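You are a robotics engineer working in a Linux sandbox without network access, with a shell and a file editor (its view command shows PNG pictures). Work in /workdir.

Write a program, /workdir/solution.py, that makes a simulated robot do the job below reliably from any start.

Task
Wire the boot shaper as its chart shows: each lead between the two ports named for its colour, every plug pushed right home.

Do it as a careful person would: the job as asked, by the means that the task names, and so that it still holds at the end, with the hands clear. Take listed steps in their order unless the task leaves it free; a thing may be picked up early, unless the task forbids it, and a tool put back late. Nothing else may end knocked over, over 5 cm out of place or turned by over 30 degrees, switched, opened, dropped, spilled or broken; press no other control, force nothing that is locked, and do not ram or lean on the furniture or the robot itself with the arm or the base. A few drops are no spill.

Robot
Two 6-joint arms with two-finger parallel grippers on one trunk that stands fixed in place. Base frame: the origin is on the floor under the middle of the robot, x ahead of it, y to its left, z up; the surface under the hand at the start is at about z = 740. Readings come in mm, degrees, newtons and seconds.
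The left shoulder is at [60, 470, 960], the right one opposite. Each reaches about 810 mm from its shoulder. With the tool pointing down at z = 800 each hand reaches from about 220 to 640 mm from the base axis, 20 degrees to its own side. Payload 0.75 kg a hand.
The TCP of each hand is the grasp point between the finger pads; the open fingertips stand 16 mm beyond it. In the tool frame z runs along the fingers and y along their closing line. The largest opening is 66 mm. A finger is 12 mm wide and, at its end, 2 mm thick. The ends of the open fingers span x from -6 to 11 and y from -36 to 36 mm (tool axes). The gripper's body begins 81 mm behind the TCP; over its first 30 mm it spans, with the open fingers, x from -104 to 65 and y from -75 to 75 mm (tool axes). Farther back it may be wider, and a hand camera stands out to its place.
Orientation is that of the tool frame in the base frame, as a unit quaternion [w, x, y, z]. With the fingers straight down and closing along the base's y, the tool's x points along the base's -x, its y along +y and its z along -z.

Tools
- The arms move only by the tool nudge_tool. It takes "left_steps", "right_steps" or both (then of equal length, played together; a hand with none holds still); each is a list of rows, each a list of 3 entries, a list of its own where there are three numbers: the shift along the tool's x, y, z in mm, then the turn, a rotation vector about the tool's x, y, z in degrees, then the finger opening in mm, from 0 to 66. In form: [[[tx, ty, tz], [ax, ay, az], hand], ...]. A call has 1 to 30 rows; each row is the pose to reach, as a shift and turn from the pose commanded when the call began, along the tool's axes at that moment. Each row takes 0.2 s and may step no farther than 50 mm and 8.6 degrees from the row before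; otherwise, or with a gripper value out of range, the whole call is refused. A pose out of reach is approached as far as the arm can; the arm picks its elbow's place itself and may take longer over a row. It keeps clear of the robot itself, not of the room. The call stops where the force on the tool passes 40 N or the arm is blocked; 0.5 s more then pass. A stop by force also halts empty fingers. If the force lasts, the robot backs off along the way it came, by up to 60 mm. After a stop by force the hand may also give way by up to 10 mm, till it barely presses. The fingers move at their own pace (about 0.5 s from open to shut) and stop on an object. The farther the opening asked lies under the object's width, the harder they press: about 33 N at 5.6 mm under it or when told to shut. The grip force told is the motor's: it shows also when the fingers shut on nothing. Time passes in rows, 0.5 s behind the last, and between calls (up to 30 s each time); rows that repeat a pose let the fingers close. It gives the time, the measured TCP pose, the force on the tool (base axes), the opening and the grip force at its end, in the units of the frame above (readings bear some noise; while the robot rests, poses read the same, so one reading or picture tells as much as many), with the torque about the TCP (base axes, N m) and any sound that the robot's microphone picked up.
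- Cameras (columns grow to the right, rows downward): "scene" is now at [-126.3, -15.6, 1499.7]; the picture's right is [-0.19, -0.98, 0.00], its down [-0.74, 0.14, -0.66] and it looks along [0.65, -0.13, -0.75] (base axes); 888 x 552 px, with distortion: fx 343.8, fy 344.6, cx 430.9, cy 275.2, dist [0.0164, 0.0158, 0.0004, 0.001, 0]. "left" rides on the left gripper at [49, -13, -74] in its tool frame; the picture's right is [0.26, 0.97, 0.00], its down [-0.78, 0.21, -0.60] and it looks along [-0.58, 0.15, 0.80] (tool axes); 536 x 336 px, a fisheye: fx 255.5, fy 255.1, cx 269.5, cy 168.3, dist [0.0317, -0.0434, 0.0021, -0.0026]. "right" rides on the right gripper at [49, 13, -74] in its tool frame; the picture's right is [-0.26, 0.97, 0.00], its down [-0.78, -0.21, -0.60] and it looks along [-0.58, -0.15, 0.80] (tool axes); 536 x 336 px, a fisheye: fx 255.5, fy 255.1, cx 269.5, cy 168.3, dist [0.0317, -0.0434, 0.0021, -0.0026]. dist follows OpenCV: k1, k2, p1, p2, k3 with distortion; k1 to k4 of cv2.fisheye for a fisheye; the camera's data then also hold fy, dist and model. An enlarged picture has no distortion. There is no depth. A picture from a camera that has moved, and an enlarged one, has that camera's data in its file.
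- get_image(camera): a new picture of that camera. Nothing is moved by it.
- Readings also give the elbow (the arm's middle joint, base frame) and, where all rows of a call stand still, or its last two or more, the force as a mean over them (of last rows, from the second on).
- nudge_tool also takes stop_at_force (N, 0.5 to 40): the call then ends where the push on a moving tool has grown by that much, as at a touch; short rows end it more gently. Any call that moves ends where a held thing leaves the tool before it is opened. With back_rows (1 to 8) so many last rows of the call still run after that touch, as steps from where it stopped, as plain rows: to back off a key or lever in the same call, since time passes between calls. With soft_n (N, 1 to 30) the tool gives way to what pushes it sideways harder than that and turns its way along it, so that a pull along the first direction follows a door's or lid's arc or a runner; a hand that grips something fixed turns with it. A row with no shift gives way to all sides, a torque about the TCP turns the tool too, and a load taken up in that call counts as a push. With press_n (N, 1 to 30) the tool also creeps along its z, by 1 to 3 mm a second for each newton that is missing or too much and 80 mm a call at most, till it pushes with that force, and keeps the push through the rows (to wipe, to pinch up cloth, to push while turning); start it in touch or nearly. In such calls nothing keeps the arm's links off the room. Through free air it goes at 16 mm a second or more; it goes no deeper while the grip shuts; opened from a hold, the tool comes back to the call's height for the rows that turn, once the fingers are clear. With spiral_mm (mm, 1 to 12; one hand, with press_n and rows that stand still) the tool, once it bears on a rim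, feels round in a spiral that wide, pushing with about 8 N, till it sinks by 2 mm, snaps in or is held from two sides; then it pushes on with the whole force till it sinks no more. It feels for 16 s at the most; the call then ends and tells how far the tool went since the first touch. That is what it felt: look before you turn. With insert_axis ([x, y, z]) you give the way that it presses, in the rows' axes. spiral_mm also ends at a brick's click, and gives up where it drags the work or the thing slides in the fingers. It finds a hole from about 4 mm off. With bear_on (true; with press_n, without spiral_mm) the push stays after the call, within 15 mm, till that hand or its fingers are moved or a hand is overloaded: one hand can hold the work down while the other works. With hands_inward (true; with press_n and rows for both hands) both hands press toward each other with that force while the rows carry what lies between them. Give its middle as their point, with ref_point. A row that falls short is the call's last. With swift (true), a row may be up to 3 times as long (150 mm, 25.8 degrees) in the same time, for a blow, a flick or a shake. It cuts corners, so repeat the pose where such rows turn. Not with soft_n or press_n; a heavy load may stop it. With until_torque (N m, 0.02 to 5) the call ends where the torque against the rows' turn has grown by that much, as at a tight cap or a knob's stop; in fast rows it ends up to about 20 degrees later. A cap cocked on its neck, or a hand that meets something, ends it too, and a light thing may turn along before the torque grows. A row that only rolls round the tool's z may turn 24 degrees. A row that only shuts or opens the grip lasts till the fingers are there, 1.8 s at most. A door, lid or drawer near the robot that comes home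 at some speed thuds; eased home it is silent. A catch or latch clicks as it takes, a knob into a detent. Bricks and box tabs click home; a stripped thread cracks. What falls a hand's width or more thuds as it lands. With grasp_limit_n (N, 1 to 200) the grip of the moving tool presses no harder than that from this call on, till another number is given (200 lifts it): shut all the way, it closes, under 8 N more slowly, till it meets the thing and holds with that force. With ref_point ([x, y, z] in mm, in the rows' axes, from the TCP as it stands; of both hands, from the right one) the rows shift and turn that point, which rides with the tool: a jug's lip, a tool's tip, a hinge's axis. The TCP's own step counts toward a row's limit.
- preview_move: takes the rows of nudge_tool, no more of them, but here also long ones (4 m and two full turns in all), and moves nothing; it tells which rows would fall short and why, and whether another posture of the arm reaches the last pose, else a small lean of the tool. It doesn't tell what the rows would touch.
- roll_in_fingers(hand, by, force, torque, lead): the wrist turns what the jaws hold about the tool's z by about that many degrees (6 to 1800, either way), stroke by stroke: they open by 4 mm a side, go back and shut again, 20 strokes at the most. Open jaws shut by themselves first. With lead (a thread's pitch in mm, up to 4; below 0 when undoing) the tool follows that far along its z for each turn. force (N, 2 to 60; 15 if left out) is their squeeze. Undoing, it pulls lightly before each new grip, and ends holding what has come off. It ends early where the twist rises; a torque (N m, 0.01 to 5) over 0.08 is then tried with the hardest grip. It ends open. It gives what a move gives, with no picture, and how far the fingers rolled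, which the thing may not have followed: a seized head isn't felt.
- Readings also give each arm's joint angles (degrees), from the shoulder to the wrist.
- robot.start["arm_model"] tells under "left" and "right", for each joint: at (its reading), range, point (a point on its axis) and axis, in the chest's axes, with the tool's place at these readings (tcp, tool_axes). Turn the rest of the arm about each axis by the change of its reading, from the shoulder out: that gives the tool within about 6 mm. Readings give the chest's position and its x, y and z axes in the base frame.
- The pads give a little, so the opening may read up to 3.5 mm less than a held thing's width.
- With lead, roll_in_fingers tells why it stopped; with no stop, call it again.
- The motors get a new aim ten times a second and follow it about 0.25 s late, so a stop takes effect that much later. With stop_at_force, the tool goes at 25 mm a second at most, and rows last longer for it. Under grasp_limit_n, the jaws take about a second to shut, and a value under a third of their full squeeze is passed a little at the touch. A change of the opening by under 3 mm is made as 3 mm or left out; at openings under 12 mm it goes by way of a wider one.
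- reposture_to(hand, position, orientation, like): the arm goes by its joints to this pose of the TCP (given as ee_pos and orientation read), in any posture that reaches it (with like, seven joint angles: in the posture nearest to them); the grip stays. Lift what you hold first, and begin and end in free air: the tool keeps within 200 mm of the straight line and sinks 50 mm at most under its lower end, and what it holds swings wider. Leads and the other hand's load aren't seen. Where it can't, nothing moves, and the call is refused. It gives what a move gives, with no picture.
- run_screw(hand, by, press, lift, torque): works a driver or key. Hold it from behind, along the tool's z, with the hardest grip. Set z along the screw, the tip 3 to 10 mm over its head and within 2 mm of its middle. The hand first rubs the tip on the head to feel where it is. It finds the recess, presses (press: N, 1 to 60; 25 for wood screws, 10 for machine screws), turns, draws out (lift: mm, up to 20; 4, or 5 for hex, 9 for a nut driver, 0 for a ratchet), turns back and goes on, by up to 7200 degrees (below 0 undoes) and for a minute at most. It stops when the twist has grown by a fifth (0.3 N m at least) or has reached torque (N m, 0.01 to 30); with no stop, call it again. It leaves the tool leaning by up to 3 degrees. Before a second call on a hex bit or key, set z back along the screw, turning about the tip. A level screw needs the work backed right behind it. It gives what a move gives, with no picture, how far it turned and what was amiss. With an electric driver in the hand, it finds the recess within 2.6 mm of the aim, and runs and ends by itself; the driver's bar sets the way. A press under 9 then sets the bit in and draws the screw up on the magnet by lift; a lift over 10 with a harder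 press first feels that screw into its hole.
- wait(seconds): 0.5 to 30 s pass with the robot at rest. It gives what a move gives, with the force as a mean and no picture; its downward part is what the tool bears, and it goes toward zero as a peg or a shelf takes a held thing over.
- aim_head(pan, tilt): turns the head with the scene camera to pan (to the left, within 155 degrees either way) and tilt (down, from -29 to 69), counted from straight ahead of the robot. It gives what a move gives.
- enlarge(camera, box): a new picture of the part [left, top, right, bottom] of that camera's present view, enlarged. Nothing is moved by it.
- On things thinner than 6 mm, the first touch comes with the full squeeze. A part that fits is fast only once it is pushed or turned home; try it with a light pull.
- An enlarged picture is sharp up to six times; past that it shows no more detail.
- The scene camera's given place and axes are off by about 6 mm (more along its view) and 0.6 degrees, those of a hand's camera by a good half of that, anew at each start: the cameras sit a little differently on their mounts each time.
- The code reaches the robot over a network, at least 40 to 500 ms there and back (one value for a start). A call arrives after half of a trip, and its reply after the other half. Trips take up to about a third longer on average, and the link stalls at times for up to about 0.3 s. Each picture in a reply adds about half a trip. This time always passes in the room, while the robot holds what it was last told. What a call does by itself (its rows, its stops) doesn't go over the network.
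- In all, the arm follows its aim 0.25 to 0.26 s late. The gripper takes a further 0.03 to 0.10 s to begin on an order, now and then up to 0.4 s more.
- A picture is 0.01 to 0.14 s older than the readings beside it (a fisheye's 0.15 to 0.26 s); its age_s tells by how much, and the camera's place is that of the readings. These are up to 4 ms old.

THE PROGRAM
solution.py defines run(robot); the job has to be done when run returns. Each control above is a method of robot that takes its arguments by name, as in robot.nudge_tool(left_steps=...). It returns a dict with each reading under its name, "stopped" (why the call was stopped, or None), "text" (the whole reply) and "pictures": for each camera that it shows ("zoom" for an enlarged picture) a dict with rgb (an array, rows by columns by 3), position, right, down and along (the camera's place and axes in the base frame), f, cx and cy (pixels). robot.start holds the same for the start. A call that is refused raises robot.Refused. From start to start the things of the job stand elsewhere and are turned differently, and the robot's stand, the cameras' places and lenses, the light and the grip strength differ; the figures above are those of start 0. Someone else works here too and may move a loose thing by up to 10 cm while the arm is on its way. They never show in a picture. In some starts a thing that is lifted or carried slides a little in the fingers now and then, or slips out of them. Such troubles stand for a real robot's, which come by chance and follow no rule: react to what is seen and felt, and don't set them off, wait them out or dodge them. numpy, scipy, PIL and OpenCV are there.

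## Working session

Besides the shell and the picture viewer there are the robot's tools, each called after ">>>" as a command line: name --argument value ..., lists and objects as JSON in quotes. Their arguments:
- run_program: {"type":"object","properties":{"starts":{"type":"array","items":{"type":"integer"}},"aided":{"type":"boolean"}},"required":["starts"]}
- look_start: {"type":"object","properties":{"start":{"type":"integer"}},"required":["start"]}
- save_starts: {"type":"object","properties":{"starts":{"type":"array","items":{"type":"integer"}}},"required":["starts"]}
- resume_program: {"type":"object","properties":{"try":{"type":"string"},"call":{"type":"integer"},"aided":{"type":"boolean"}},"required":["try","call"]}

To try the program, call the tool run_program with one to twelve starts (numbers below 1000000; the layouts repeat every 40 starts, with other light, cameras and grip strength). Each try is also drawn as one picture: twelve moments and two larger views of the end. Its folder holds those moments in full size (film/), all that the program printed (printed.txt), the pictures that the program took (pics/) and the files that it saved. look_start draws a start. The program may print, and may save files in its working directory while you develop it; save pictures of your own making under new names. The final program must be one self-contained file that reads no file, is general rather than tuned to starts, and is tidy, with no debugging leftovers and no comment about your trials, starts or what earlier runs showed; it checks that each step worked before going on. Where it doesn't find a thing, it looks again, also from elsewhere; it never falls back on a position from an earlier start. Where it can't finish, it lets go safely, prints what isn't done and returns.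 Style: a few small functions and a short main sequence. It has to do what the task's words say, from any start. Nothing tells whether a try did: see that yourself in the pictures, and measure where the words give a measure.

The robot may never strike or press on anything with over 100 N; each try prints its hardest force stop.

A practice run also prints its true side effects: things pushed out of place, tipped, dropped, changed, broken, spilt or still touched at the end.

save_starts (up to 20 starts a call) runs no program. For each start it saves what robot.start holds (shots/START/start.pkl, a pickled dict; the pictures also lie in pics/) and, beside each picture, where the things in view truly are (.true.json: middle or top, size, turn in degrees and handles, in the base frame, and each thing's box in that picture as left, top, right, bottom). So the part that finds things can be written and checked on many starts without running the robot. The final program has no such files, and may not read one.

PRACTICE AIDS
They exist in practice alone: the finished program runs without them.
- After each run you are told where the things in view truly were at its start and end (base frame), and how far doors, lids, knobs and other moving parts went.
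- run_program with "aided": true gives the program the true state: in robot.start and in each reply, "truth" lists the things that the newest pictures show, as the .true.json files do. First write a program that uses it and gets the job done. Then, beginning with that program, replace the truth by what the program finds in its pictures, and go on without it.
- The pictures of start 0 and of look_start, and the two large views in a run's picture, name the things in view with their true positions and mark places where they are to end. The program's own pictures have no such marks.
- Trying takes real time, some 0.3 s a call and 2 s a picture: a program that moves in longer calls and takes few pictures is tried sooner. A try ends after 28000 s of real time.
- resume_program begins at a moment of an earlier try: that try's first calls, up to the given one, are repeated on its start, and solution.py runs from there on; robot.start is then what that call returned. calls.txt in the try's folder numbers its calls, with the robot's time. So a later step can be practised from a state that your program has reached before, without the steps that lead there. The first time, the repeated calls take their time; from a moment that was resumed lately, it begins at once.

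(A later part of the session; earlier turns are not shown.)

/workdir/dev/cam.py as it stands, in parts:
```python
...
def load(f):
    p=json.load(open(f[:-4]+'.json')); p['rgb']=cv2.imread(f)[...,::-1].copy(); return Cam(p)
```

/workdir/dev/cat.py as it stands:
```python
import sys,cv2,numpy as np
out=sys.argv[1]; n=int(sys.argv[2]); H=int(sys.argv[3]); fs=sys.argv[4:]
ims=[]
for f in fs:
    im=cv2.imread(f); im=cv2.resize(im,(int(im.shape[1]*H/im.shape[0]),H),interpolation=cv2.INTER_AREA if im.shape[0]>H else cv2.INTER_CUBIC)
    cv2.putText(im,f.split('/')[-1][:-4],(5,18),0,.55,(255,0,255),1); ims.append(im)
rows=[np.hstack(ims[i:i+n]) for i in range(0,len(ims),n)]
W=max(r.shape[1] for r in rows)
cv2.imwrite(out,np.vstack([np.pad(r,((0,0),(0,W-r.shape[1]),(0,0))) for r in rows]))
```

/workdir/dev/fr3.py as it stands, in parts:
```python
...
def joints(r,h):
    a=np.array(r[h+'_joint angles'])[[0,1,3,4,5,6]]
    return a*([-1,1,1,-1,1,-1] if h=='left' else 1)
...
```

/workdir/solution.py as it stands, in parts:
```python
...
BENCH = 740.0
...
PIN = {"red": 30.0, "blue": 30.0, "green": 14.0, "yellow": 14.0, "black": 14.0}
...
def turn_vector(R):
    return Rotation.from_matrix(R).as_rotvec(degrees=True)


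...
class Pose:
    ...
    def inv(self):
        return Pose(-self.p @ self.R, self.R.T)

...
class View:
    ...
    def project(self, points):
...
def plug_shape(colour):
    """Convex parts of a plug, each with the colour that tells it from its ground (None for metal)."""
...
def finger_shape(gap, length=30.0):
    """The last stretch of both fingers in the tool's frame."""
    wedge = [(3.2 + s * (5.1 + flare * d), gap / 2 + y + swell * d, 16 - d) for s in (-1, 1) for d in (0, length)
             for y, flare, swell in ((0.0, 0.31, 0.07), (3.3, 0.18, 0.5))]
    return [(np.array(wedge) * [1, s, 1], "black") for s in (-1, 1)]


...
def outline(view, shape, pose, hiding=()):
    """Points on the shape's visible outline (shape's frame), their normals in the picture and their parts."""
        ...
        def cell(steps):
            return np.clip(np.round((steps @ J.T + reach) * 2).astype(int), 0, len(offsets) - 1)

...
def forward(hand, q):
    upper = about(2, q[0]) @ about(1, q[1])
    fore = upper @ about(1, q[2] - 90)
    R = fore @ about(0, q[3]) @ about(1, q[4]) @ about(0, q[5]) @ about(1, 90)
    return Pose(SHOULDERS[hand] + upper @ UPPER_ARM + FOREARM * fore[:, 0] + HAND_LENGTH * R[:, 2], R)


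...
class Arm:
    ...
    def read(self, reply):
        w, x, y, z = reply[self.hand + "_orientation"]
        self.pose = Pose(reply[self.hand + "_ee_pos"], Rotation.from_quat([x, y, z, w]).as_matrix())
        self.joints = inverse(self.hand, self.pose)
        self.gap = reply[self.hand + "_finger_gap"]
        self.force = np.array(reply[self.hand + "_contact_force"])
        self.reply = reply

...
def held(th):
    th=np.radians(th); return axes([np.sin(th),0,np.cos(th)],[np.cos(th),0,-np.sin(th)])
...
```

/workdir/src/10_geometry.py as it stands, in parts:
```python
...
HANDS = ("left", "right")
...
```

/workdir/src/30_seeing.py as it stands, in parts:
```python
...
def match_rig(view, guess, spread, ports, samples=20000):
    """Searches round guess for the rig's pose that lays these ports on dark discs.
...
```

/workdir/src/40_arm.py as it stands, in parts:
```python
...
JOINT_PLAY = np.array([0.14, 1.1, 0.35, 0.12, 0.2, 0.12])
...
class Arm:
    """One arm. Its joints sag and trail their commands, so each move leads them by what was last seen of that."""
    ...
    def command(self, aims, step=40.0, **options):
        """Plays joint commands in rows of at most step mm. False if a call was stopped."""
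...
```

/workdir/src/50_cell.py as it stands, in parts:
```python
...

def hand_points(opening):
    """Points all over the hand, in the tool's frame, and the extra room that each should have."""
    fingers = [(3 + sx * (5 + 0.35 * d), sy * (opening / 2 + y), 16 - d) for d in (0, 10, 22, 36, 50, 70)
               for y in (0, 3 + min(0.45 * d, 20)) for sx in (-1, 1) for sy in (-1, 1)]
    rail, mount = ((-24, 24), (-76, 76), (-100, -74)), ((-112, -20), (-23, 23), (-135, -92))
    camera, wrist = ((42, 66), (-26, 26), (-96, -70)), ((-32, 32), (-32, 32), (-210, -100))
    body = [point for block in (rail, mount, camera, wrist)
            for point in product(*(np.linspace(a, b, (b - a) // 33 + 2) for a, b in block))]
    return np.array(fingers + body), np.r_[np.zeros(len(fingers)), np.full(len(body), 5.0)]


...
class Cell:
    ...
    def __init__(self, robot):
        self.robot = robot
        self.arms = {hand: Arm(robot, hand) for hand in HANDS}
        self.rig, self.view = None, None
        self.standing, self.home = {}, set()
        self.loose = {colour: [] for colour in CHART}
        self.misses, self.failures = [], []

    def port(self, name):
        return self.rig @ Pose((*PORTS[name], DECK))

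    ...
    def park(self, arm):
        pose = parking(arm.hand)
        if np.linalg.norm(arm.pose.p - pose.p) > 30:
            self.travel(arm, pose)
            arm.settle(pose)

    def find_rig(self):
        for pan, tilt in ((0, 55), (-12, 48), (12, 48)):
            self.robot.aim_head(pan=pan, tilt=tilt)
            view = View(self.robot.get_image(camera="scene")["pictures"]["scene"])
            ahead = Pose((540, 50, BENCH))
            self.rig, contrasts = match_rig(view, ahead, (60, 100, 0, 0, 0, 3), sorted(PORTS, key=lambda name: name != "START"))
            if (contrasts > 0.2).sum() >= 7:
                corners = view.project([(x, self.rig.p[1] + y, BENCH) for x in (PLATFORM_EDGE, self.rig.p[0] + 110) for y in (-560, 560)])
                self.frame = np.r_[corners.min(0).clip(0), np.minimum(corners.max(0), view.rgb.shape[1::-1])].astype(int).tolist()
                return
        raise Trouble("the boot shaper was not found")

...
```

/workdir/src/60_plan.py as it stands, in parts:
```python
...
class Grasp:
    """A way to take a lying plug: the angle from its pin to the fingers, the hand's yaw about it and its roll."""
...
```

```bash
cd /workdir && cat > dev/log.py <<'EOF'


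# ================= dev logging (monkeypatches; not part of the final program)
import pickle, time as _time, traceback
np.set_printoptions(precision=1,suppress=True,linewidth=250)
_L=open('log.txt','w',buffering=1); _S={'n':0,'t':0,'truth':None,'fits':[],'col':''}
def log(*a): print(f"{_S['t']:6.1f}",*a,file=_L)
def _f(p):
    if p is None: return 'None'
    return f"({p.p[0]:.0f},{p.p[1]:.0f},{p.p[2]:.0f} y{np.degrees(np.arctan2(p.R[1,0],p.R[0,0])):.0f} p{np.degrees(np.arcsin(p.R[2,0])):.0f})"
def _tr(col):
    return ' '.join(f"{np.array(x['centre']).astype(int).tolist()}t{x.get('tilt')}" for x in (_S['truth'] or []) if x['name']==col+' plug')
class _Spy:
    def __init__(s,r): s._r=r
    def __getattr__(s,k):
        v=getattr(s._r,k)
        if k in('start','Refused') or not callable(v): return v
        def call(**kw):
            r=v(**kw); _S['t']=r.get('t',_S['t'])
            if r.get('pictures') and 'truth' in r: _S['truth']=r['truth']
            ex=[l for l in r['text'].split('\n') if not l.startswith(('t:','left_','right_','chest','head','left joints','right joints','stops so far'))]
            if ex and k not in('enlarge','get_image'): log('     !',k,' | '.join(ex).replace('; the commanded pose is now the measured one','').replace('(the readings are from after the stop)','')[:260])
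            return r
        return call
def _save(view,tag,items):
    _S['n']+=1; name=f"v{_S['n']:03d}_{_S['col']}_{tag}"
    im=(255*(view.rgb[...,::-1]/255)**.7).astype(np.uint8).copy()
    for shape,pose,hid,col in items:
        for q in view.project(pose(outline(view,shape,pose,hid)[0]))[::2]: cv2.circle(im,(int(q[0]*16),int(q[1]*16)),14,col,-1,cv2.LINE_AA,4)
    cv2.imwrite(name+'.jpg',im)
    d=dict(view.__dict__); d['pose']=(view.pose.p,view.pose.R); d['rgb']=cv2.imencode('.png',view.rgb.astype(np.uint8))[1]
    pickle.dump((d,[(g.p,g.R,sp,h,r.p,r.R,sh) for _,g,sp,h,r,sh in _S['fits']]),open(name+'.vw','wb'))
    return name[:4]
_fit=fit
def fit(view,shape,guess,spread,hiding=(),**k):
    r=_fit(view,shape,guess,spread,hiding,**k); _S['view']=view; _S['fits'].append((shape,guess,spread,hiding,r[0],r[1])); return r
def _wrap(owner,name,after=None,before=None):
    f=owner[name] if isinstance(owner,dict) else getattr(owner,name)
    def g(*a,**k):
        if before: before(*a,**k)
        r=f(*a,**k)
        if after: after(r,*a,**k)
        return r
    if isinstance(owner,dict): owner[name]=g
    else: setattr(owner,name,g)
_G=globals(); _clear=lambda *a,**k:_S['fits'].clear()
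def _a_sight(r,arm,colour,guess,*a,**k):
    sh,g,sp,h,p,s=max(_S['fits'],key=lambda f:f[5]@(2,1,1))
    log('   sight',_save(_S['view'],'sight',[(sh,p,h,(255,255,0) if r else (0,0,255))]),_f(p),'d',p.p-guess.p,np.round(s*100).astype(int))
_wrap(_G,'sight',_a_sight,_clear)
def _a_inhand(r,arm,view,colour,held,spread):
    sh,g,sp,h,p,s=_S['fits'][-1]; d=Grasp(colour).held().inv@r
    _S['held']=(sh,p,h,(255,255,0)); log('   held',_save(view,'held',[_S['held']]),d.p,turn_vector(d.R),np.round(s*100).astype(int),'gap',arm.gap)
_wrap(_G,'in_hand',_a_inhand,_clear)
_sd=sight_disc
def sight_disc(arm,view,colour,held,guess,spread):
    _S['fits'].clear()
    try: return _sd(arm,view,colour,held,guess,spread)
    finally:
        sh,g,sp,h,p,s=_S['fits'][-1]; _S['disc']=Pose(p.p,guess.R); P=arm.pose@held
        log('   disc',_save(view,'disc',[(sh,p,h,(0,0,255)),_S['held']]),p.p,'d',p.p-guess.p,np.round(s*100).astype(int),'tip',_S['disc'].inv(P([14+PIN[colour],0,0])),'lean',-P.R[:2,0]*57.3)
def _a_press(r,arm,held,**k):
    P=arm.pose@held; log('  press',k,'SNAP' if r else 'no','face',_S['disc'].inv(P([14,0,0])),'lean',-P.R[:2,0]*57.3,'q',arm.joints.astype(int),'F',arm.reply[arm.hand+'_contact_force'])
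_wrap(_G,'press',_a_press)
_wrap(_G,'find_port',lambda r,cell,arm,view,port:log('   port',port,'off',r.p-cell.port(port).p))
_wrap(Arm,'calibrate',lambda r,a:log('calib',a.hand,a.camera_error,_save(_S['view'],'cal',[(finger_shape(a.gap),a.pose@Pose(a.camera_error),(),(255,255,0))]),np.round(max(f[5].sum() for f in _S['fits']),2)),_clear)
def _a_follow(r,a,route,*x,**k):
    g=forward(a.hand,route[-1]); e=a.pose.p-g.p
    if np.linalg.norm(e)>3.5 or not k.get('free',True): log('     move',len(route),a.pose.p,'err',e,'rot',turn_vector(a.pose.R@g.R.T),'sag',a.sag,'' if k.get('free',True) else 'touch')
_wrap(Arm,'follow',_a_follow)
_wrap(Arm,'grip',lambda r,a,o:log('     grip',round(o),'->',a.gap,a.pose.p))
def _a_survey(r,c):
    _S['fits'].clear(); n=_save(c.view,'scene',[(plug_shape(k),p,(),(255,0,255)) for k in c.loose for p in c.loose[k]])
    log('SURVEY',n,_S['col'],' '.join(_f(p) for p in c.loose[_S['col']]),'| true',_tr(_S['col']))
_wrap(Cell,'survey',_a_survey)
def _a_best(r,P):
    h,p,g,goal=r; log('PLAN',h,_f(p),f"t{g.tilt}/{g.turned} c{g.cost:.0f} ->",goal if isinstance(goal,str) else _f(goal))
_wrap(Plan,'best',_a_best)
_wrap(_G,'insert',lambda r,cell,arm,col,held,port:log('INSERTED',port,port in cell.home,'true',_tr(col)))
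_mp=move_plug
def move_plug(cell,colour):
    _S['col']=colour
    for a in cell.arms.values(): cell.park(a)
    st={k:v for k,v in cell.__dict__.items() if k in('standing','home','frame','misses')}
    pickle.dump((st,(cell.rig.p,cell.rig.R),{h:(a.sag,a.camera_error,a.opening) for h,a in cell.arms.items()}),open(f"state_{_S['t']:.1f}.pkl",'wb'))
    try: _mp(cell,colour)
    except Exception as e:
        log('TROUBLE',repr(e)[:200])
        if not isinstance(e,Trouble): log(traceback.format_exc())
        raise
_run=run
def run(robot):
    t0=_time.time(); _run(_Spy(robot)); log('END real',int(_time.time()-t0))
EOF
cat > build.sh <<'EOF'
#!/bin/bash
# ./build.sh        -> clean solution.py ;  ./build.sh log [extra files] -> with dev logging
cd /workdir
if [ "$1" = log ]; then shift; cat src/*.py dev/log.py "$@" > solution.py; else cat src/*.py > solution.py; fi
python -c "import ast;ast.parse(open('solution.py').read())" && wc -l solution.py
EOF
chmod +x build.sh
cat > dev/only.py <<'EOF'

_wire=wire
def wire(cell,colour,attempts=3):
    if colour in ('red','black'): _wire(cell,colour,attempts)
EOF
./build.sh log dev/only.py
```

```text
1023 solution.py
```

>>> run_program --starts '[0,3,22]' --aided true

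```text
start 0: the program crashed; ended at 0 s after 0 calls; force stops 0; side effects: none; picture: runs/014_start0/film.png
truly, at the start (base frame, mm): red lead middle [444.0, 217.0, 743.0]; red plug middle [387.0, 353.0, 747.0], turned -83.0 degrees; red plug middle [464.0, 67.0, 747.0], turned -72.0 degrees; green lead middle [460.0, -212.0, 744.0]; green plug middle [462.0, -58.0, 746.0], turned 117.0 degrees; green plug middle [376.0, -324.0, 746.0], turned 0.0 degrees; black lead middle [305.0, 131.0, 743.0]; black plug middle [258.0, 273.0, 746.0], turned -17.0 degrees; black plug middle [251.0, -7.0, 746.0], turned -166.0 degrees; yellow lead middle [329.0, -356.0, 743.0]; yellow plug middle [244.0, -239.0, 746.0], turned 1.0 degrees; yellow plug middle [326.0, -506.0, 746.0], turned -146.0 degrees; blue lead middle [455.0, -315.0, 743.0]; blue plug middle [379.0, -193.0, 747.0], turned -38.0 degrees; blue plug middle [485.0, -470.0, 747.0], turned -82.0 degrees
truly, at the end (base frame, mm): red lead middle [444.0, 217.0, 743.0]; red plug middle [387.0, 353.0, 747.0], turned -83.0 degrees; red plug middle [464.0, 67.0, 747.0], turned -72.0 degrees; green lead middle [460.0, -212.0, 744.0]; green plug middle [462.0, -58.0, 746.0], turned 117.0 degrees; green plug middle [376.0, -324.0, 746.0], turned 0.0 degrees; black lead middle [305.0, 131.0, 743.0]; black plug middle [258.0, 273.0, 746.0], turned -17.0 degrees; black plug middle [251.0, -7.0, 746.0], turned -166.0 degrees; yellow lead middle [329.0, -356.0, 743.0]; yellow plug middle [244.0, -239.0, 746.0], turned 1.0 degrees; yellow plug middle [326.0, -506.0, 746.0], turned -146.0 degrees; blue lead middle [455.0, -315.0, 743.0]; blue plug middle [379.0, -193.0, 747.0], turned -38.0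 degrees; blue plug middle [485.0, -470.0, 747.0], turned -82.0 degrees
Traceback (most recent call last):
  File "solution.py", line 1019, in run
    t0=_time.time(); _run(_Spy(robot)); log('END real',int(_time.time()-t0))
                     ~~~~^^^^^^^^^^^^^
  File "solution.py", line 916, in run
    cell.park(arm)
    ~~~~~~~~~^^^^^
  File "solution.py", line 545, in park
    self.travel(arm, pose)
    ~~~~~~~~~~~^^^^^^^^^^^
  File "solution.py", line 540, in travel
    arm.follow(routes[min(routes, key=cost)], step=45.0)
                      ~~~^^^^^^^^^^^^^^^^^^
  File "solution.py", line 536, in cost
    rooms = np.array([self.room(forward(arm.hand, q)(points), boxes).min() for q in routes[height]])
                      ~~~~~~~~~^^^^^^^^^^^^^^^^^^^^^^^^^^^^^^^^^^^^^
  File "solution.py", line 526, in room
    return np.minimum(clearance(self.rig.inv(points), boxes), platform)
                                ^^^^^^^^^^^^
AttributeError: 'NoneType' object has no attribute 'inv'

start 3: the program crashed; ended at 0 s after 0 calls; force stops 0; side effects: none; picture: runs/014_start3/film.png
truly, at the start (base frame, mm): red lead middle [454.0, 159.0, 744.0]; red plug middle [398.0, 298.0, 747.0], turned -42.0 degrees; red plug middle [417.0, 3.0, 747.0], turned -117.0 degrees; green lead middle [417.0, -275.0, 743.0]; green plug middle [420.0, -127.0, 746.0], turned -31.0 degrees; green plug middle [326.0, -391.0, 746.0], turned 71.0 degrees; black lead middle [442.0, 260.0, 743.0]; black plug middle [391.0, 400.0, 746.0], turned -13.0 degrees; black plug middle [392.0, 120.0, 746.0], turned -167.0 degrees; yellow lead middle [318.0, -319.0, 743.0]; yellow plug middle [237.0, -204.0, 746.0], turned 12.0 degrees; yellow plug middle [323.0, -470.0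, 746.0], turned -179.0 degrees; blue lead middle [407.0, -341.0, 745.0]; blue plug middle [462.0, -198.0, 747.0], turned -158.0 degrees; blue plug middle [433.0, -493.0, 747.0], turned -23.0 degrees
truly, at the end (base frame, mm): red lead middle [454.0, 159.0, 744.0]; red plug middle [398.0, 298.0, 747.0], turned -42.0 degrees; red plug middle [417.0, 3.0, 747.0], turned -117.0 degrees; green lead middle [417.0, -275.0, 743.0]; green plug middle [420.0, -127.0, 746.0], turned -31.0 degrees; green plug middle [326.0, -391.0, 746.0], turned 71.0 degrees; black lead middle [442.0, 260.0, 743.0]; black plug middle [391.0, 400.0, 746.0], turned -13.0 degrees; black plug middle [392.0, 120.0, 746.0], turned -167.0 degrees; yellow lead middle [318.0, -319.0, 743.0]; yellow plug middle [237.0, -204.0, 746.0], turned 12.0 degrees; yellow plug middle [323.0, -470.0, 746.0], turned -179.0 degrees; blue lead middle [407.0, -341.0, 745.0]; blue plug middle [462.0, -198.0, 747.0], turned -158.0 degrees; blue plug middle [433.0, -493.0, 747.0], turned -23.0 degrees
Traceback (most recent call last):
  File "solution.py", line 1019, in run
    t0=_time.time(); _run(_Spy(robot)); log('END real',int(_time.time()-t0))
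                     ~~~~^^^^^^^^^^^^^
  File "solution.py", line 916, in run
    cell.park(arm)
    ~~~~~~~~~^^^^^
  File "solution.py", line 545, in park
    self.travel(arm, pose)
    ~~~~~~~~~~~^^^^^^^^^^^
  File "solution.py", line 540, in travel
    arm.follow(routes[min(routes, key=cost)], step=45.0)
                      ~~~^^^^^^^^^^^^^^^^^^
  File "solution.py", line 536, in cost
    rooms = np.array([self.room(forward(arm.hand, q)(points), boxes).min() for q in routes[height]])
                      ~~~~~~~~~^^^^^^^^^^^^^^^^^^^^^^^^^^^^^^^^^^^^^
  File "solution.py", line 526, in room
    return np.minimum(clearance(self.rig.inv(points), boxes), platform)
                                ^^^^^^^^^^^^
AttributeError: 'NoneType' object has no attribute 'inv'

start 22: the program crashed; ended at 0 s after 0 calls; force stops 0; side effects: none; picture: runs/014_start22/film.png
truly, at the start (base frame, mm): red lead middle [463.0, 193.0, 743.0]; red plug middle [399.0, 336.0, 747.0], turned -58.0 degrees; red plug middle [425.0, 41.0, 747.0], turned -117.0 degrees; green lead middle [433.0, -361.0, 743.0]; green plug middle [483.0, -224.0, 746.0], turned 151.0 degrees; green plug middle [468.0, -504.0, 746.0], turned 11.0 degrees; black lead middle [327.0, 158.0, 743.0]; black plug middle [274.0, 298.0, 746.0], turned -14.0 degrees; black plug middle [279.0, 18.0, 746.0], turned -164.0 degrees; yellow lead middle [461.0, -220.0, 743.0]; yellow plug middle [461.0, -72.0, 746.0], turned -30.0 degrees; yellow plug middle [372.0, -337.0, 746.0], turned 167.0 degrees; blue lead middle [485.0, -295.0, 748.0]; blue plug middle [525.0, -146.0, 747.0], turned -139.0 degrees; blue plug middle [529.0, -442.0, 747.0], turned -15.0 degrees
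truly, at the end (base frame, mm): red lead middle [463.0, 193.0, 743.0]; red plug middle [399.0, 336.0, 747.0], turned -58.0 degrees; red plug middle [425.0, 41.0, 747.0], turned -117.0 degrees; green lead middle [433.0, -361.0, 743.0]; green plug middle [483.0, -224.0, 746.0], turned 151.0 degrees; green plug middle [468.0, -504.0, 746.0], turned 11.0 degrees; black lead middle [327.0, 158.0, 743.0]; black plug middle [274.0, 298.0, 746.0], turned -14.0 degrees; black plug middle [279.0, 18.0, 746.0], turned -164.0 degrees; yellow lead middle [461.0, -220.0, 743.0]; yellow plug middle [461.0, -72.0, 746.0], turned -30.0 degrees; yellow plug middle [372.0, -337.0, 746.0], turned 167.0 degrees; blue lead middle [485.0, -295.0, 748.0]; blue plug middle [525.0, -146.0, 747.0], turned -139.0 degrees; blue plug middle [529.0, -442.0, 747.0], turned -15.0 degrees
Traceback (most recent call last):
  File "solution.py", line 1019, in run
    t0=_time.time(); _run(_Spy(robot)); log('END real',int(_time.time()-t0))
                     ~~~~^^^^^^^^^^^^^
  File "solution.py", line 916, in run
    cell.park(arm)
    ~~~~~~~~~^^^^^
  File "solution.py", line 545, in park
    self.travel(arm, pose)
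    ~~~~~~~~~~~^^^^^^^^^^^
  File "solution.py", line 540, in travel
    arm.follow(routes[min(routes, key=cost)], step=45.0)
                      ~~~^^^^^^^^^^^^^^^^^^
  File "solution.py", line 536, in cost
    rooms = np.array([self.room(forward(arm.hand, q)(points), boxes).min() for q in routes[height]])
                      ~~~~~~~~~^^^^^^^^^^^^^^^^^^^^^^^^^^^^^^^^^^^^^
  File "solution.py", line 526, in room
    return np.minimum(clearance(self.rig.inv(points), boxes), platform)
                                ^^^^^^^^^^^^
AttributeError: 'NoneType' object has no attribute 'inv'
```

```bash
cd /workdir && python - <<'EOF'
s=open('src/50_cell.py').read()
s=s.replace("self.rig, self.view = None, None","self.rig, self.view, self.frame = AHEAD, None, None")
s=s.replace("            ahead = Pose((540, 50, BENCH))\n","").replace("match_rig(view, ahead,","match_rig(view, AHEAD,")
s=s.replace("def hand_points(","AHEAD = Pose((540, 50, BENCH))\n\n\ndef hand_points(",1)
open('src/50_cell.py','w').write(s)
EOF
./build.sh log dev/only.py; python -m pyflakes solution.py 2>&1 | head -5
```

```text
1025 solution.py
python3.13: No module named pyflakes
```

>>> run_program --starts '[22]' --aided true

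```text
start 22: the program ran to its end; ended at 228 s after 123 calls; force stops 2, the hardest at 40 N; side effects: none; picture: runs/015_start22/film.png
truly, at the start (base frame, mm): red lead middle [463.0, 193.0, 743.0]; red plug middle [399.0, 336.0, 747.0], turned -58.0 degrees; red plug middle [425.0, 41.0, 747.0], turned -117.0 degrees; green lead middle [433.0, -361.0, 743.0]; green plug middle [483.0, -224.0, 746.0], turned 151.0 degrees; green plug middle [468.0, -504.0, 746.0], turned 11.0 degrees; black lead middle [327.0, 158.0, 743.0]; black plug middle [274.0, 298.0, 746.0], turned -14.0 degrees; black plug middle [279.0, 18.0, 746.0], turned -164.0 degrees; yellow lead middle [461.0, -220.0, 743.0]; yellow plug middle [461.0, -72.0, 746.0], turned -30.0 degrees; yellow plug middle [372.0, -337.0, 746.0], turned 167.0 degrees; blue lead middle [485.0, -295.0, 748.0]; blue plug middle [525.0, -146.0, 747.0], turned -139.0 degrees; blue plug middle [529.0, -442.0, 747.0], turned -15.0 degrees
truly, at the end (base frame, mm): red lead middle [553.0, 169.0, 789.0]; red plug middle [579.0, 240.0, 800.0], turned -3.0 degrees; red plug middle [410.0, 122.0, 747.0], turned -134.0 degrees; green lead middle [433.0, -361.0, 743.0]; green plug middle [483.0, -224.0, 746.0], turned 151.0 degrees; green plug middle [468.0, -504.0, 746.0], turned 11.0 degrees; black lead middle [420.0, -20.0, 783.0]; black plug middle [394.0, -50.0, 804.0], turned -88.0 degrees; black plug middle [300.0, -7.0, 747.0], turned -106.0 degrees; yellow lead middle [461.0, -220.0, 743.0]; yellow plug middle [461.0, -72.0, 746.0], turned -30.0 degrees; yellow plug middle [372.0, -337.0, 746.0], turned 167.0 degrees; blue lead middle [485.0, -295.0, 748.0]; blue plug middle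 [525.0, -146.0, 747.0], turned -139.0 degrees; blue plug middle [529.0, -442.0, 747.0], turned -15.0 degrees; pressure stud middle [317.0, 631.0, 758.0], turned -90.0 degrees
truly, parts that move: spares box lid flap turns from 90 (shut) to 0 (open) degrees: 0 at the start, 0 to 0 on the way, 0 at the end
black lead: the plug has moved
Not done: the red lead is not home in LEFT FORM HEAT.
Not done: the red lead is not home in HEAT L.
Not done: the green lead is not home in LEFT FORM PROBE.
Not done: the green lead is not home in PROBE L.
Not done: the black lead is not home in START SWITCH OUT.
Not done: the black lead is not home in START.
Not done: the yellow lead is not home in RIGHT FORM PROBE.
Not done: the yellow lead is not home in PROBE R.
Not done: the blue lead is not home in RIGHT FORM HEAT.
Not done: the blue lead is not home in HEAT R.
```

```bash
cd /workdir && cut -c1-230 runs/015_start22/log.txt
```

```text
   6.0 calib left [ 3.2  0.4 -4.5] v001 2.0
  10.4 calib right [ 0.7 -1.3  3.5] v002 2.0
  12.1 SURVEY v003 red (393,323,748 y84 p0) (417,49,748 y-84 p0) | true [399, 336, 747]t90 [425, 41, 747]t90
  12.1 PLAN left (393,323,748 y84 p0) t55/0 c0 -> LEFT FORM HEAT
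  21.0      move 18 [381.2 261.7 818. ] err [ -5.6  -2.1 -10. ] rot [ 0.9  0.6 -0.2] sag [-0.6 -0.8 -0.2  0.   0.1 -0.7] 
  21.0    sight v004 (396,332,745 y97 p-5) d [ 3.1  8.7 -2.5] [100  84  97]
  23.6      move 5 [397.  302.8 772.2] err [-2.3 -4.  -4.2] rot [0.2 0.  0.1] sag [-0.2 -1.4  0.1  0.1  0.  -0.3] 
  23.6    sight v005 (398,330,747 y97 p-5) d [ 1.8 -1.5  1.7] [100  94 100]
  26.9      move 3 [398.7 320.6 754.5] err [-0.2 -1.8  3. ] rot [ 0.1 -0.1 -0.3] sag [-0.  -1.5  0.1  0.2 -0.  -0.1] touch
  28.3      grip 0 -> 13.9 [395.3 320.7 754.2]
  29.9    held v006 [ 1.6 -2.3 -0.3] [0.1 1.2 0.6] [ 73 100 100] gap 13.9
  38.1    held v007 [ 1.7 -0.3 -2.9] [0.1 0.4 0.4] [100 100 100] gap 13.9
  38.1    port LEFT FORM HEAT off [ 7.7 11.8  3.5]
  38.1    disc v008 [583.9 253.2 783.6] d [ 4.4  1.1 -2.9] [100] tip [-100.    11.6   37. ] lean [ 0.9 -0.3]
  41.3      move 5 [562.2 252.8 847.1] err [-1.8 -0.5 -4.1] rot [0.1 0.2 0.2] sag [ 0.1 -1.4 -0.2  0.1  0.   0. ] 
  41.3    held v009 [ 1.7 -0.2 -2.4] [0.2 0.5 0.3] [ 97  98 100] gap 13.9
  41.3    disc v010 [584.1 249.6 783.9] d [ 0.2 -3.6  0.3] [100] tip [-12.6   3.5   9.5] lean [-0.1  0.4]
  43.2    held v011 [ 1.6  0.  -2.2] [0.4 0.9 0.2] [100  97 100] gap 13.9
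  43.2    disc v012 [583.7 249.  784.1] d [-0.4 -0.6  0.1] [100] tip [-0.3  1.2  3.6] lean [-0.5  0.3]
  47.4      ! nudge_tool the left tool went since the first touch: [1.6, 0.3, -7.9] | stopped in row 3 (left hand): it sank and bears again, or is held from two sides
  47.4   press {'press_n': 20, 'spiral_mm': 4} no face [ 3.9  0.2 10.3] lean [-1.6  1.2] q [ -31   36  104  114   28 -137] F [-6.0, 2.4, 3.0]
  47.4    held v013 [ 1.3 -0.4 -2.8] [ 0.2  0.9 -0.9] [100  44 100] gap 13.9
  48.8   press {'press_n': 25} no face [6.5 0.7 9.8] lean [-2.7  0.5] q [ -31   37  104  116   29 -140] F [-27.9, 12.7, 21.9]
  48.8    held v014 [ 0.6 -0.3 -1.6] [ 0.2 -0.6 -1.2] [100  47 100] gap 13.9
  50.3      ! nudge_tool stopped in row 3 (left hand): the force on the tool passed its limit at 40 N 
  50.3   press {'press_n': 25} no face [ 5.4  1.  10. ] lean [-1.4 -0.1] q [ -31   37  104  116   29 -140] F [-5.8, 1.0, 2.6]
  50.3    held v015 [-0.2 -0.2 -0.8] [ 0.3 -0.7 -0.9] [100  51 100] gap 13.9
  51.7   press {'press_n': 25} no face [7.1 0.5 9.7] lean [-2.7  0.8] q [ -31   38  104  119   31 -143] F [-26.6, 10.8, 21.3]
  53.1      grip 28 -> 27.9 [580.4 248.3 804.7]
  55.1      move 5 [536.5 247.1 830.7] err [ 2.5 -1.7 -3.5] rot [-0.5  0.  -0.5] sag [ 0.1 -1.4 -0.2  0.5 -0.  -0.3] touch
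  55.1 INSERTED LEFT FORM HEAT False true [580, 240, 800]t2 [467, 67, 747]t90
  64.0 SURVEY v016 red (466,75,748 y-120 p0) | true [579, 240, 800]t0 [467, 67, 748]t89
  64.0 PLAN left (466,75,748 y-120 p0) t72/0 c0 -> (400,67,748 y-120 p0)
  72.5    sight v017 (470,73,748 y-119 p-7) d [ 3.6 -1.7  0.3] [100  80 100]
  74.8    sight v018 (471,75,748 y-120 p-6) d [ 1.7  1.7 -0.1] [ 97  79 100]
  78.1      move 3 [475.2  80.2 759.2] err [1.  0.2 5.1] rot [ 0.2 -0.2 -0.4] sag [-0.1 -1.6 -0.  -0.  -0.3  0.2] touch
  79.5      grip 0 -> 13.9 [476.5  78.5 759.2]
  81.1      move 3 [478.3  84.1 797.6] err [-1.1  0.1 -5.6] rot [ 0.5  0.1 -0. ] sag [ 0.1 -1.9 -0.1 -0.2 -0.1  0.3] 
  81.1    held v019 [ 0.7  0.8 -1.3] [ -0.4 -17.9   0.5] [100  93 100] gap 13.9
  87.9      ! nudge_tool stopped in row 8 (left hand): the force on the tool changed by as much as was asked; the commanded pose now lies on the row's line, as far along as the tool got
  87.9      move 8 [402.7  70.  759.2] err [ 0.6 -2.6 15.4] rot [-0.5 -0.1 -0.4] sag [ 0.1 -1.4 -0.5 -0.   0.4 -0. ] touch
  89.3      grip 28 -> 27.9 [401.3  71.2 759.5]
  91.3      move 5 [412.3  84.  822.8] err [ 2.6 -1.2 10.8] rot [0.  0.1 0.4] sag [ 0.1 -1.4 -0.5 -0.   0.4 -0. ] touch
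  97.7      move 26 [ 294.9  436.7 1054.6] err [-5.1 -3.3 14.6] rot [-0.3 -1.3  0.3] sag [ 0.6 -0.1  0.4  0.1 -0.9  0.8] 
  98.5 SURVEY v020 red (420,86,748 y-132 p0) | true [579, 240, 800]t0 [421, 80, 747]t90
  98.5 PLAN left (420,86,748 y-132 p0) t72/0 c0 -> (375,127,748 y-140 p0)
 106.5      move 24 [445.2 116.1 825.5] err [  2.7   5.1 -15.9] rot [0.7 0.4 0. ] sag [ 0.6 -1.2  0.3  0.1 -0.9  0.8] 
 106.5    sight v021 (425,86,750 y-127 p-1) d [ 5.4 -0.1  2.9] [100  92 100]
 108.8      move 3 [438.4 103.  781.8] err [ 3.9  5.1 -5.4] rot [-0.  -0.3  0.1] sag [ 0.2 -1.5  0.   0.1 -0.3  0.2] 
 108.8    sight v022 (427,87,749 y-127 p-1) d [ 1.4  0.7 -0.9] [100  92 100]
 110.5      move 2 [433.6  96.7 765.6] err [ 1.3  3.  -1.7] rot [ 0.3 -0.1 -0. ] sag [ 0.  -1.5 -0.1 -0.1 -0.2  0.1] 
 112.1      move 3 [433.6  93.7 759.3] err [3.2 2.4 3.5] rot [ 0.3 -0.1  0.1] sag [ 0.  -1.5 -0.1 -0.1 -0.2  0.1] touch
 113.5      grip 0 -> 13.9 [433.3  91.8 759.1]
 115.2    held v023 [ 3.8  0.5 -3.1] [ 0.2 -8.2 -0.8] [57 93 96] gap 13.9
 121.8      ! nudge_tool stopped in row 7 (left hand): the force on the tool changed by as much as was asked; the commanded pose now lies on the row's line, as far along as the tool got
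 121.8      move 8 [384.7 132.9 761.4] err [ 2.3 -1.4 16.5] rot [-0.5 -0.4  0.1] sag [ 0.  -1.3 -0.5 -0.1  0.   0.1] touch
 123.2      grip 28 -> 27.5 [384.8 132.6 761.7]
 125.2      move 5 [406.4 147.2 819.5] err [ 3.1 -2.   8.7] rot [-0.7 -1.   0.1] sag [ 0.  -1.3 -0.5 -0.1  0.   0.1] touch
 130.8      move 22 [ 298.3  439.9 1051.4] err [-1.7 -0.1 11.4] rot [-0.9 -2.2 -0.1] sag [-0.3  0.1 -0.1  0.4 -0.2 -0.4] 
 131.7 SURVEY v024 black (263,292,746 y90 p0) (269,15,746 y-90 p0) | true [274, 298, 746]t90 [279, 18, 746]t90
 131.7 PLAN left (263,292,746 y90 p0) t72/0 c15 -> (300,247,746 y100 p0)
 139.9      move 17 [285.8 260.1 830.7] err [-1.5  1.7 -9.6] rot [ 1.1  0.4 -0.3] sag [-0.3 -1.  -0.2  0.4 -0.2 -0.4] 
 139.9    sight v025 (273,293,759 y91 p-0) d [10.1  0.8 13. ] [79 81 81]
 142.4    sight v026 (275,294,758 y90 p3) d [ 1.5  1.7 -1.3] [78 82 84]
 145.7      move 3 [276.1 288.5 766.9] err [-0.7 -0.2 -0.4] rot [-0.1 -0.3  0.3] sag [-0.1 -1.1 -0.2  0.  -0.  -0.4] touch
 147.1      grip 0 -> 11.2 [275.9 288.8 766.7]
 148.7    held v027 [ 0.8 -1.9 -1.1] [ -0.2 -12.6  -0.7] [17 50 43] gap 11.2
 155.0      ! nudge_tool stopped in row 5 (left hand): the force on the tool changed by as much as was asked; the commanded pose now lies on the row's line, as far along as the tool got
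 155.0      move 8 [298.6 242.3 765.2] err [-0.8  1.7 22.2] rot [ 0.2  0.1 -0.5] sag [ 0.  -1.3 -0.1 -0.   0.1 -0.1] touch
 156.4      grip 25 -> 25.2 [297.9 241.9 765. ]
 158.4      move 5 [303.4 217.9 823.9] err [ 1.3 -3.3  8.1] rot [-0.7 -0.9  0.3] sag [ 0.  -1.3 -0.1 -0.   0.1 -0.1] touch
 162.9      move 17 [ 295.4  440.4 1047.4] err [-4.6  0.4  7.4] rot [-0.9 -1.4  0.1] sag [-0.4  0.1 -0.2  0.5 -0.1 -0.5] 
 163.8 SURVEY v028 black (269,15,746 y-90 p0) (225,-311,746 y36 p0) | true [283, 277, 746]t90 [279, 17, 746]t90
 163.8 PLAN right (225,-311,746 y36 p0) t55/180 c0 -> (375,-233,746 y-40 p0)
 171.1      move 16 [ 269.1 -279.8  821.9] err [-4.1 -3.8 -6.1] rot [-1.1  0.9  0.2] sag [ 0.  -0.6 -0.4  0.   0.1  0.1] 
 171.1    sight v029 (140,-342,734 y-90 p3) d [-85.  -31.1 -11.7] [92  0 54]
 172.9      grip 25 -> 25.8 [ 269.5 -279.3  821.8]
 174.9      move 5 [ 293.9 -260.2  863.2] err [-1.7 -0.4 -2.9] rot [-0.1  0.6  0.1] sag [ 0.  -0.6 -0.4  0.   0.1  0.1] touch
 174.9 TROUBLE Trouble('the plug has moved')
 179.9 SURVEY v030 black (269,15,746 y-90 p0) (274,269,746 y102 p0) | true [283, 277, 746]t90 [279, 17, 746]t90
 179.9 PLAN left (274,269,746 y102 p0) t55/0 c0 -> START SWITCH OUT
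 187.2      move 18 [283.9 211.8 819.6] err [-2.5  1.  -8.4] rot [ 1.1  0.2 -0.6] sag [-0.4 -0.8 -0.3  0.5 -0.1 -0.5] 
 187.2    sight v031 (280,277,737 y103 p-3) d [ 6.   7.6 -8.7] [58 35 71]
 189.9      move 5 [285.  251.1 766. ] err [-0.5 -1.  -4.1] rot [ 0.4 -0.1 -0.4] sag [-0.1 -1.4 -0.1  0.2  0.  -0.2] 
 189.9    sight v032 (283,277,742 y100 p-7) d [2.7 0.6 4.9] [77 41 81]
 193.0      move 3 [285.4 265.4 755.7] err [ 1.3 -4.   7.3] rot [-0.4 -0.4 -0.5] sag [-0.1 -1.4  0.1  0.1  0.  -0.1] touch
 194.4      grip 0 -> 11.2 [278.8 264.5 755.4]
 196.0    held v033 [ 1.2 -0.3  0.7] [ 0.  -0.5 -0.3] [16 49 35] gap 11.2
 201.9      move 22 [402.9  48.1 864.6] err [-0.5  2.2 -3.6] rot [ 0.4  0.1 -0.4] sag [-0.1 -1.4 -0.2 -0.2 -0.2  0. ] 
 201.9    held v034 [ 5.6 -2.  -1.6] [-1.1 -4.2 -0.6] [76 84 83] gap 11.2
 201.9    port START SWITCH OUT off [16.2  0.6  6.5]
 201.9    disc v035 [403.2 -54.3 790.3] d [-0.1 -0.8  0.8] [100] tip [ 2.3 93.6 35.9] lean [ 0.1 -4.1]
 205.0    held v036 [ 7.3 -2.1 -1. ] [-1.9 -1.4 -1. ] [86 90 88] gap 11.2
 205.0    disc v037 [401.8 -50.5 789.7] d [-1.4  3.9 -0.6] [100] tip [-0.7  6.1 10.1] lean [0.9 4.2]
 206.7    held v038 [ 7.2 -2.  -0.9] [-2.7  0.4 -1.1] [91 88 88] gap 11.2
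 206.7    disc v039 [401.  -50.2 789.4] d [-0.8  0.3 -0.3] [100] tip [ 1.2 -0.2  3.6] lean [0.9 3.7]
 210.5      ! nudge_tool the left tool went since the first touch: [-0.1, -2.6, -6.4] | stopped in row 3 (left hand): it sank and bears again, or is held from two sides
 210.5   press {'press_n': 20, 'spiral_mm': 4} no face [ 1.7 -3.7  5.1] lean [0.5 3.9] q [-45  45  86 -93  35 117] F [0.1, 0.0, 0.9]
 210.5    held v040 [ 6.8 -2.1 -0.5] [-3.1 -1.6 -0.7] [100  44  89] gap 11.2
 211.9   press {'press_n': 25} no face [ 2.3 -4.5  5.5] lean [0.8 3.2] q [-45  45  86 -95  35 119] F [-17.3, 26.0, 20.0]
 211.9    held v041 [ 6.8 -2.  -0.7] [-3.1 -2.5 -0.5] [100  50  88] gap 11.2
 213.3      ! nudge_tool stopped in row 3 (left hand): the force on the tool passed its limit at 40 N 
 213.3   press {'press_n': 25} no face [ 2.1 -5.1  5.1] lean [1.4 2.8] q [-45  46  86 -96  36 120] F [-1.1, 2.6, 2.5]
 213.3    held v042 [ 6.4 -2.  -0.3] [-3.  -3.2 -0.6] [97 49 88] gap 11.2
 214.8   press {'press_n': 25} no face [ 2.5 -5.3  5.3] lean [0.9 2.7] q [-45  46  86 -97  36 121] F [-16.6, 26.2, 19.4]
 216.4      grip 25 -> 25.5 [402.4 -44.3 811.8]
 218.4      move 5 [401.9   0.9 835.2] err [ 1.3 -2.6 -3.7] rot [-0.1 -0.4  0.5] sag [-0.1 -1.5 -0.4  0.1 -0.1 -0.4] touch
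 218.4 INSERTED START SWITCH OUT False true [394, -53, 803]t7 [300, -8, 747]t90
 227.1      move 34 [ 295.1  437.1 1040.5] err [-4.9 -2.9  0.5] rot [-0.5 -2.3  0.7] sag [ 0.4  0.2 -1.8  0.2  1.1  0.6] 
 227.9 END real 319
```

```bash
cd /workdir && cat > dev/t16.py <<'EOF'
exec(open('dev/viz.py').read())
def jac(h,q):
    P=forward(h,q); return np.array([np.r_[(forward(h,q+1e-3*e).p-P.p)/1000/np.radians(1e-3),turn_vector(forward(h,q+1e-3*e).R@P.R.T)/1e-3] for e in np.eye(6)])
for s in(1,7,22):
    L=pickle.load(open(f'runs/010_start{s}/log.pkl','rb'))
    for h in HANDS:
        X=[];Y=[];G=[]
        for hh,tag,aim,q,r in L:
            if hh==h and tag[0]=='r':
                X.append(aim-q); Y.append(-jac(h,q)@np.r_[r[h+'_mean force'],r[h+'_moment']]); G.append(tag=='r1')
        X,Y,G=map(np.array,(X,Y,G)); out=[]
        for j in range(6):
            A=np.c_[X[:,j],G,~G]; c=np.linalg.lstsq(A,Y[:,j],rcond=None)[0]; out.append(f"k{c[0]:.2f} o{c[1]/c[0]:.2f},{c[2]/c[0]:.2f} r{np.std(Y[:,j]-A@c):.2f}/{np.std(Y[:,j]):.2f} f{np.percentile(np.abs(Y[:,j]-np.median(Y[:,j])*0),85):.2f}")
        print(s,h[0],' | '.join(out))
EOF
python dev/t16.py; grep -n "" runs/015_start22/calls.txt | sed -n '20,30p;105,112p' | cut -c1-150
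```

```text
1 l k1.63 o0.07,-0.07 r0.99/1.02 f1.61 | k1.49 o0.24,-0.24 r0.79/1.39 f2.51 | k4.97 o-0.14,-0.00 r0.77/1.96 f2.52 | k0.05 o1.07,2.68 r0.38/0.38 f0.53 | k-1.27 o-0.02,-0.25 r1.00/1.05 f1.50 | k-0.03 o-0.29,0.07 r0.05/0.06 f0.07
1 r k2.78 o0.12,-0.02 r1.06/1.19 f1.80 | k1.41 o0.30,0.02 r0.89/1.32 f1.98 | k4.38 o-0.28,-0.20 r1.20/2.39 f2.92 | k-0.26 o1.09,0.85 r0.44/0.46 f0.60 | k-0.27 o2.22,-1.07 r1.12/1.20 f1.90 | k-0.04 o-0.03,0.27 r0.05/0.05 f0.07
7 l k1.38 o0.02,-0.10 r1.14/1.16 f1.67 | k1.41 o0.34,-0.24 r0.85/1.37 f2.17 | k4.71 o-0.25,-0.13 r1.07/2.27 f2.93 | k0.18 o0.21,1.00 r0.45/0.46 f0.61 | k-0.73 o0.24,-0.09 r1.17/1.18 f1.79 | k-0.05 o0.32,0.01 r0.05/0.05 f0.08
7 r k1.69 o0.21,-0.06 r0.98/1.04 f1.52 | k1.56 o0.16,-0.11 r0.86/1.35 f1.90 | k4.10 o-0.05,-0.16 r1.23/2.05 f2.51 | k-0.22 o0.62,0.74 r0.37/0.38 f0.49 | k0.26 o-1.33,0.18 r1.03/1.06 f1.75 | k-0.02 o-0.80,-0.06 r0.07/0.07 f0.09
22 l k2.28 o-0.00,-0.03 r0.97/1.05 f1.54 | k1.51 o-0.11,-0.34 r0.78/1.37 f2.25 | k4.54 o0.12,0.04 r1.05/1.91 f2.54 | k0.26 o-0.01,0.42 r0.36/0.38 f0.54 | k-0.61 o-0.02,-0.46 r1.02/1.03 f1.57 | k-0.05 o0.20,-0.41 r0.06/0.06 f0.09
22 r k2.06 o0.29,-0.05 r1.08/1.16 f1.78 | k1.34 o0.47,0.12 r0.98/1.39 f2.13 | k4.44 o-0.05,-0.12 r1.05/2.50 f3.19 | k-0.47 o0.44,0.35 r0.42/0.47 f0.61 | k-0.63 o1.11,-0.42 r1.12/1.21 f1.99 | k-0.08 o-0.04,-0.19 r0.06/0.07 f0.10
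20:20 38.1 s nudge_tool
21:21 38.2 s enlarge
22:22 41.3 s nudge_tool
23:23 41.4 s enlarge
24:24 43.2 s nudge_tool
25:25 43.3 s enlarge
26:26 47.4 s nudge_tool
27:27 47.5 s enlarge
28:28 48.8 s nudge_tool
29:29 48.9 s enlarge
30:30 50.3 s nudge_tool
105:105 196.1 s enlarge
106:106 201.9 s nudge_tool
107:107 202.0 s enlarge
108:108 205.0 s nudge_tool
109:109 205.1 s enlarge
110:110 206.7 s nudge_tool
111:111 206.8 s enlarge
112:112 210.5 s nudge_tool
```

```bash
cd /workdir && R=runs/015_start22; python dev/cat.py tmp/a.png 4 380 $R/v008*.jpg $R/v012*.jpg $R/v015*.jpg $R/v019*.jpg $R/v031*.jpg $R/v033*.jpg $R/v039*.jpg $R/v042*.jpg
```

```text
(no output)
```

View /workdir/tmp/a.png

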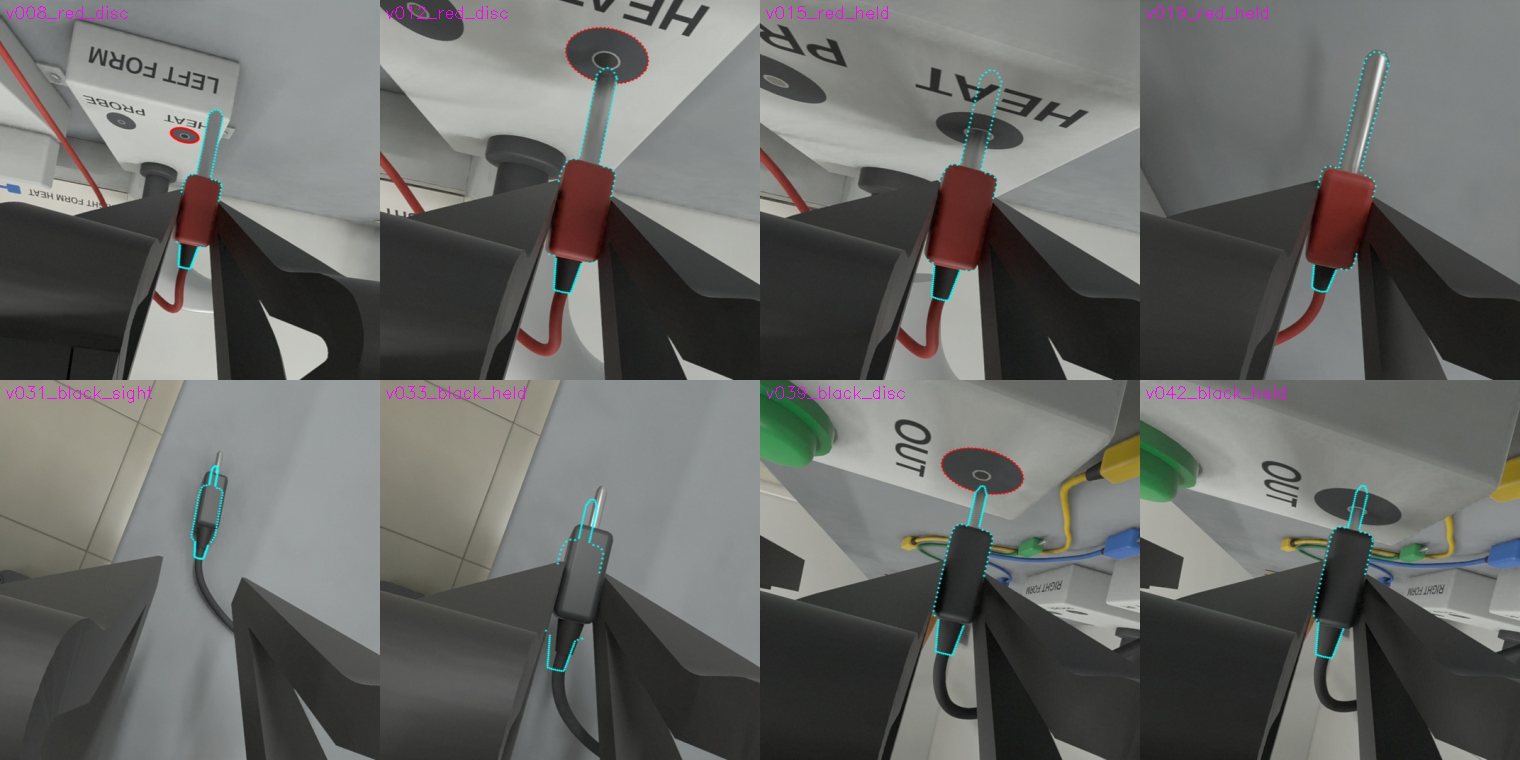

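```bash
cd /workdir && cat > dev/x6.py <<'EOF'

def jac(h,q):
    P=forward(h,q); return np.array([np.r_[(forward(h,q+1e-3*e).p-P.p)/1000/np.radians(1e-3),turn_vector(forward(h,q+1e-3*e).R@P.R.T)/1e-3] for e in np.eye(6)])
def run(robot):
    np.set_printoptions(precision=2)
    robot=_Spy(robot); a=Arm(robot,'left'); a.opening=0; a.sag=np.array([0,-1.4,-.2,0,0,0]); q0=a.joints; p0=a.pose
    col='red' if a.gap>12.5 else 'black'; K=np.array([3,5.3,7.5,2.5,2.5,1.])
    J=jac('left',q0); log('J',J[:,2]); 
    for F in (5,10,15,20,25,30,35,40,45):
        tau=-F*J[:,2]; aim=q0+a.sag+tau/K+JOINT_PLAY*np.tanh(tau*3)
        ok=a.command([aim]); r=a.reply; robot.get_image(camera='left')
        log(F,'dp',a.pose.p-p0.p,'rot',turn_vector(a.pose.R@p0.R.T),'lag',aim-a.joints-a.sag,'tau',-J@np.r_[r['left_contact_force'],r['left_moment']],'F',r['left_contact_force'],_tr(col).split('t')[:2])
        if not ok or 'snap' in r['text']: break
    print(open('log.txt').read())
EOF
./build.sh log dev/x6.py
```

```text
1035 solution.py
```

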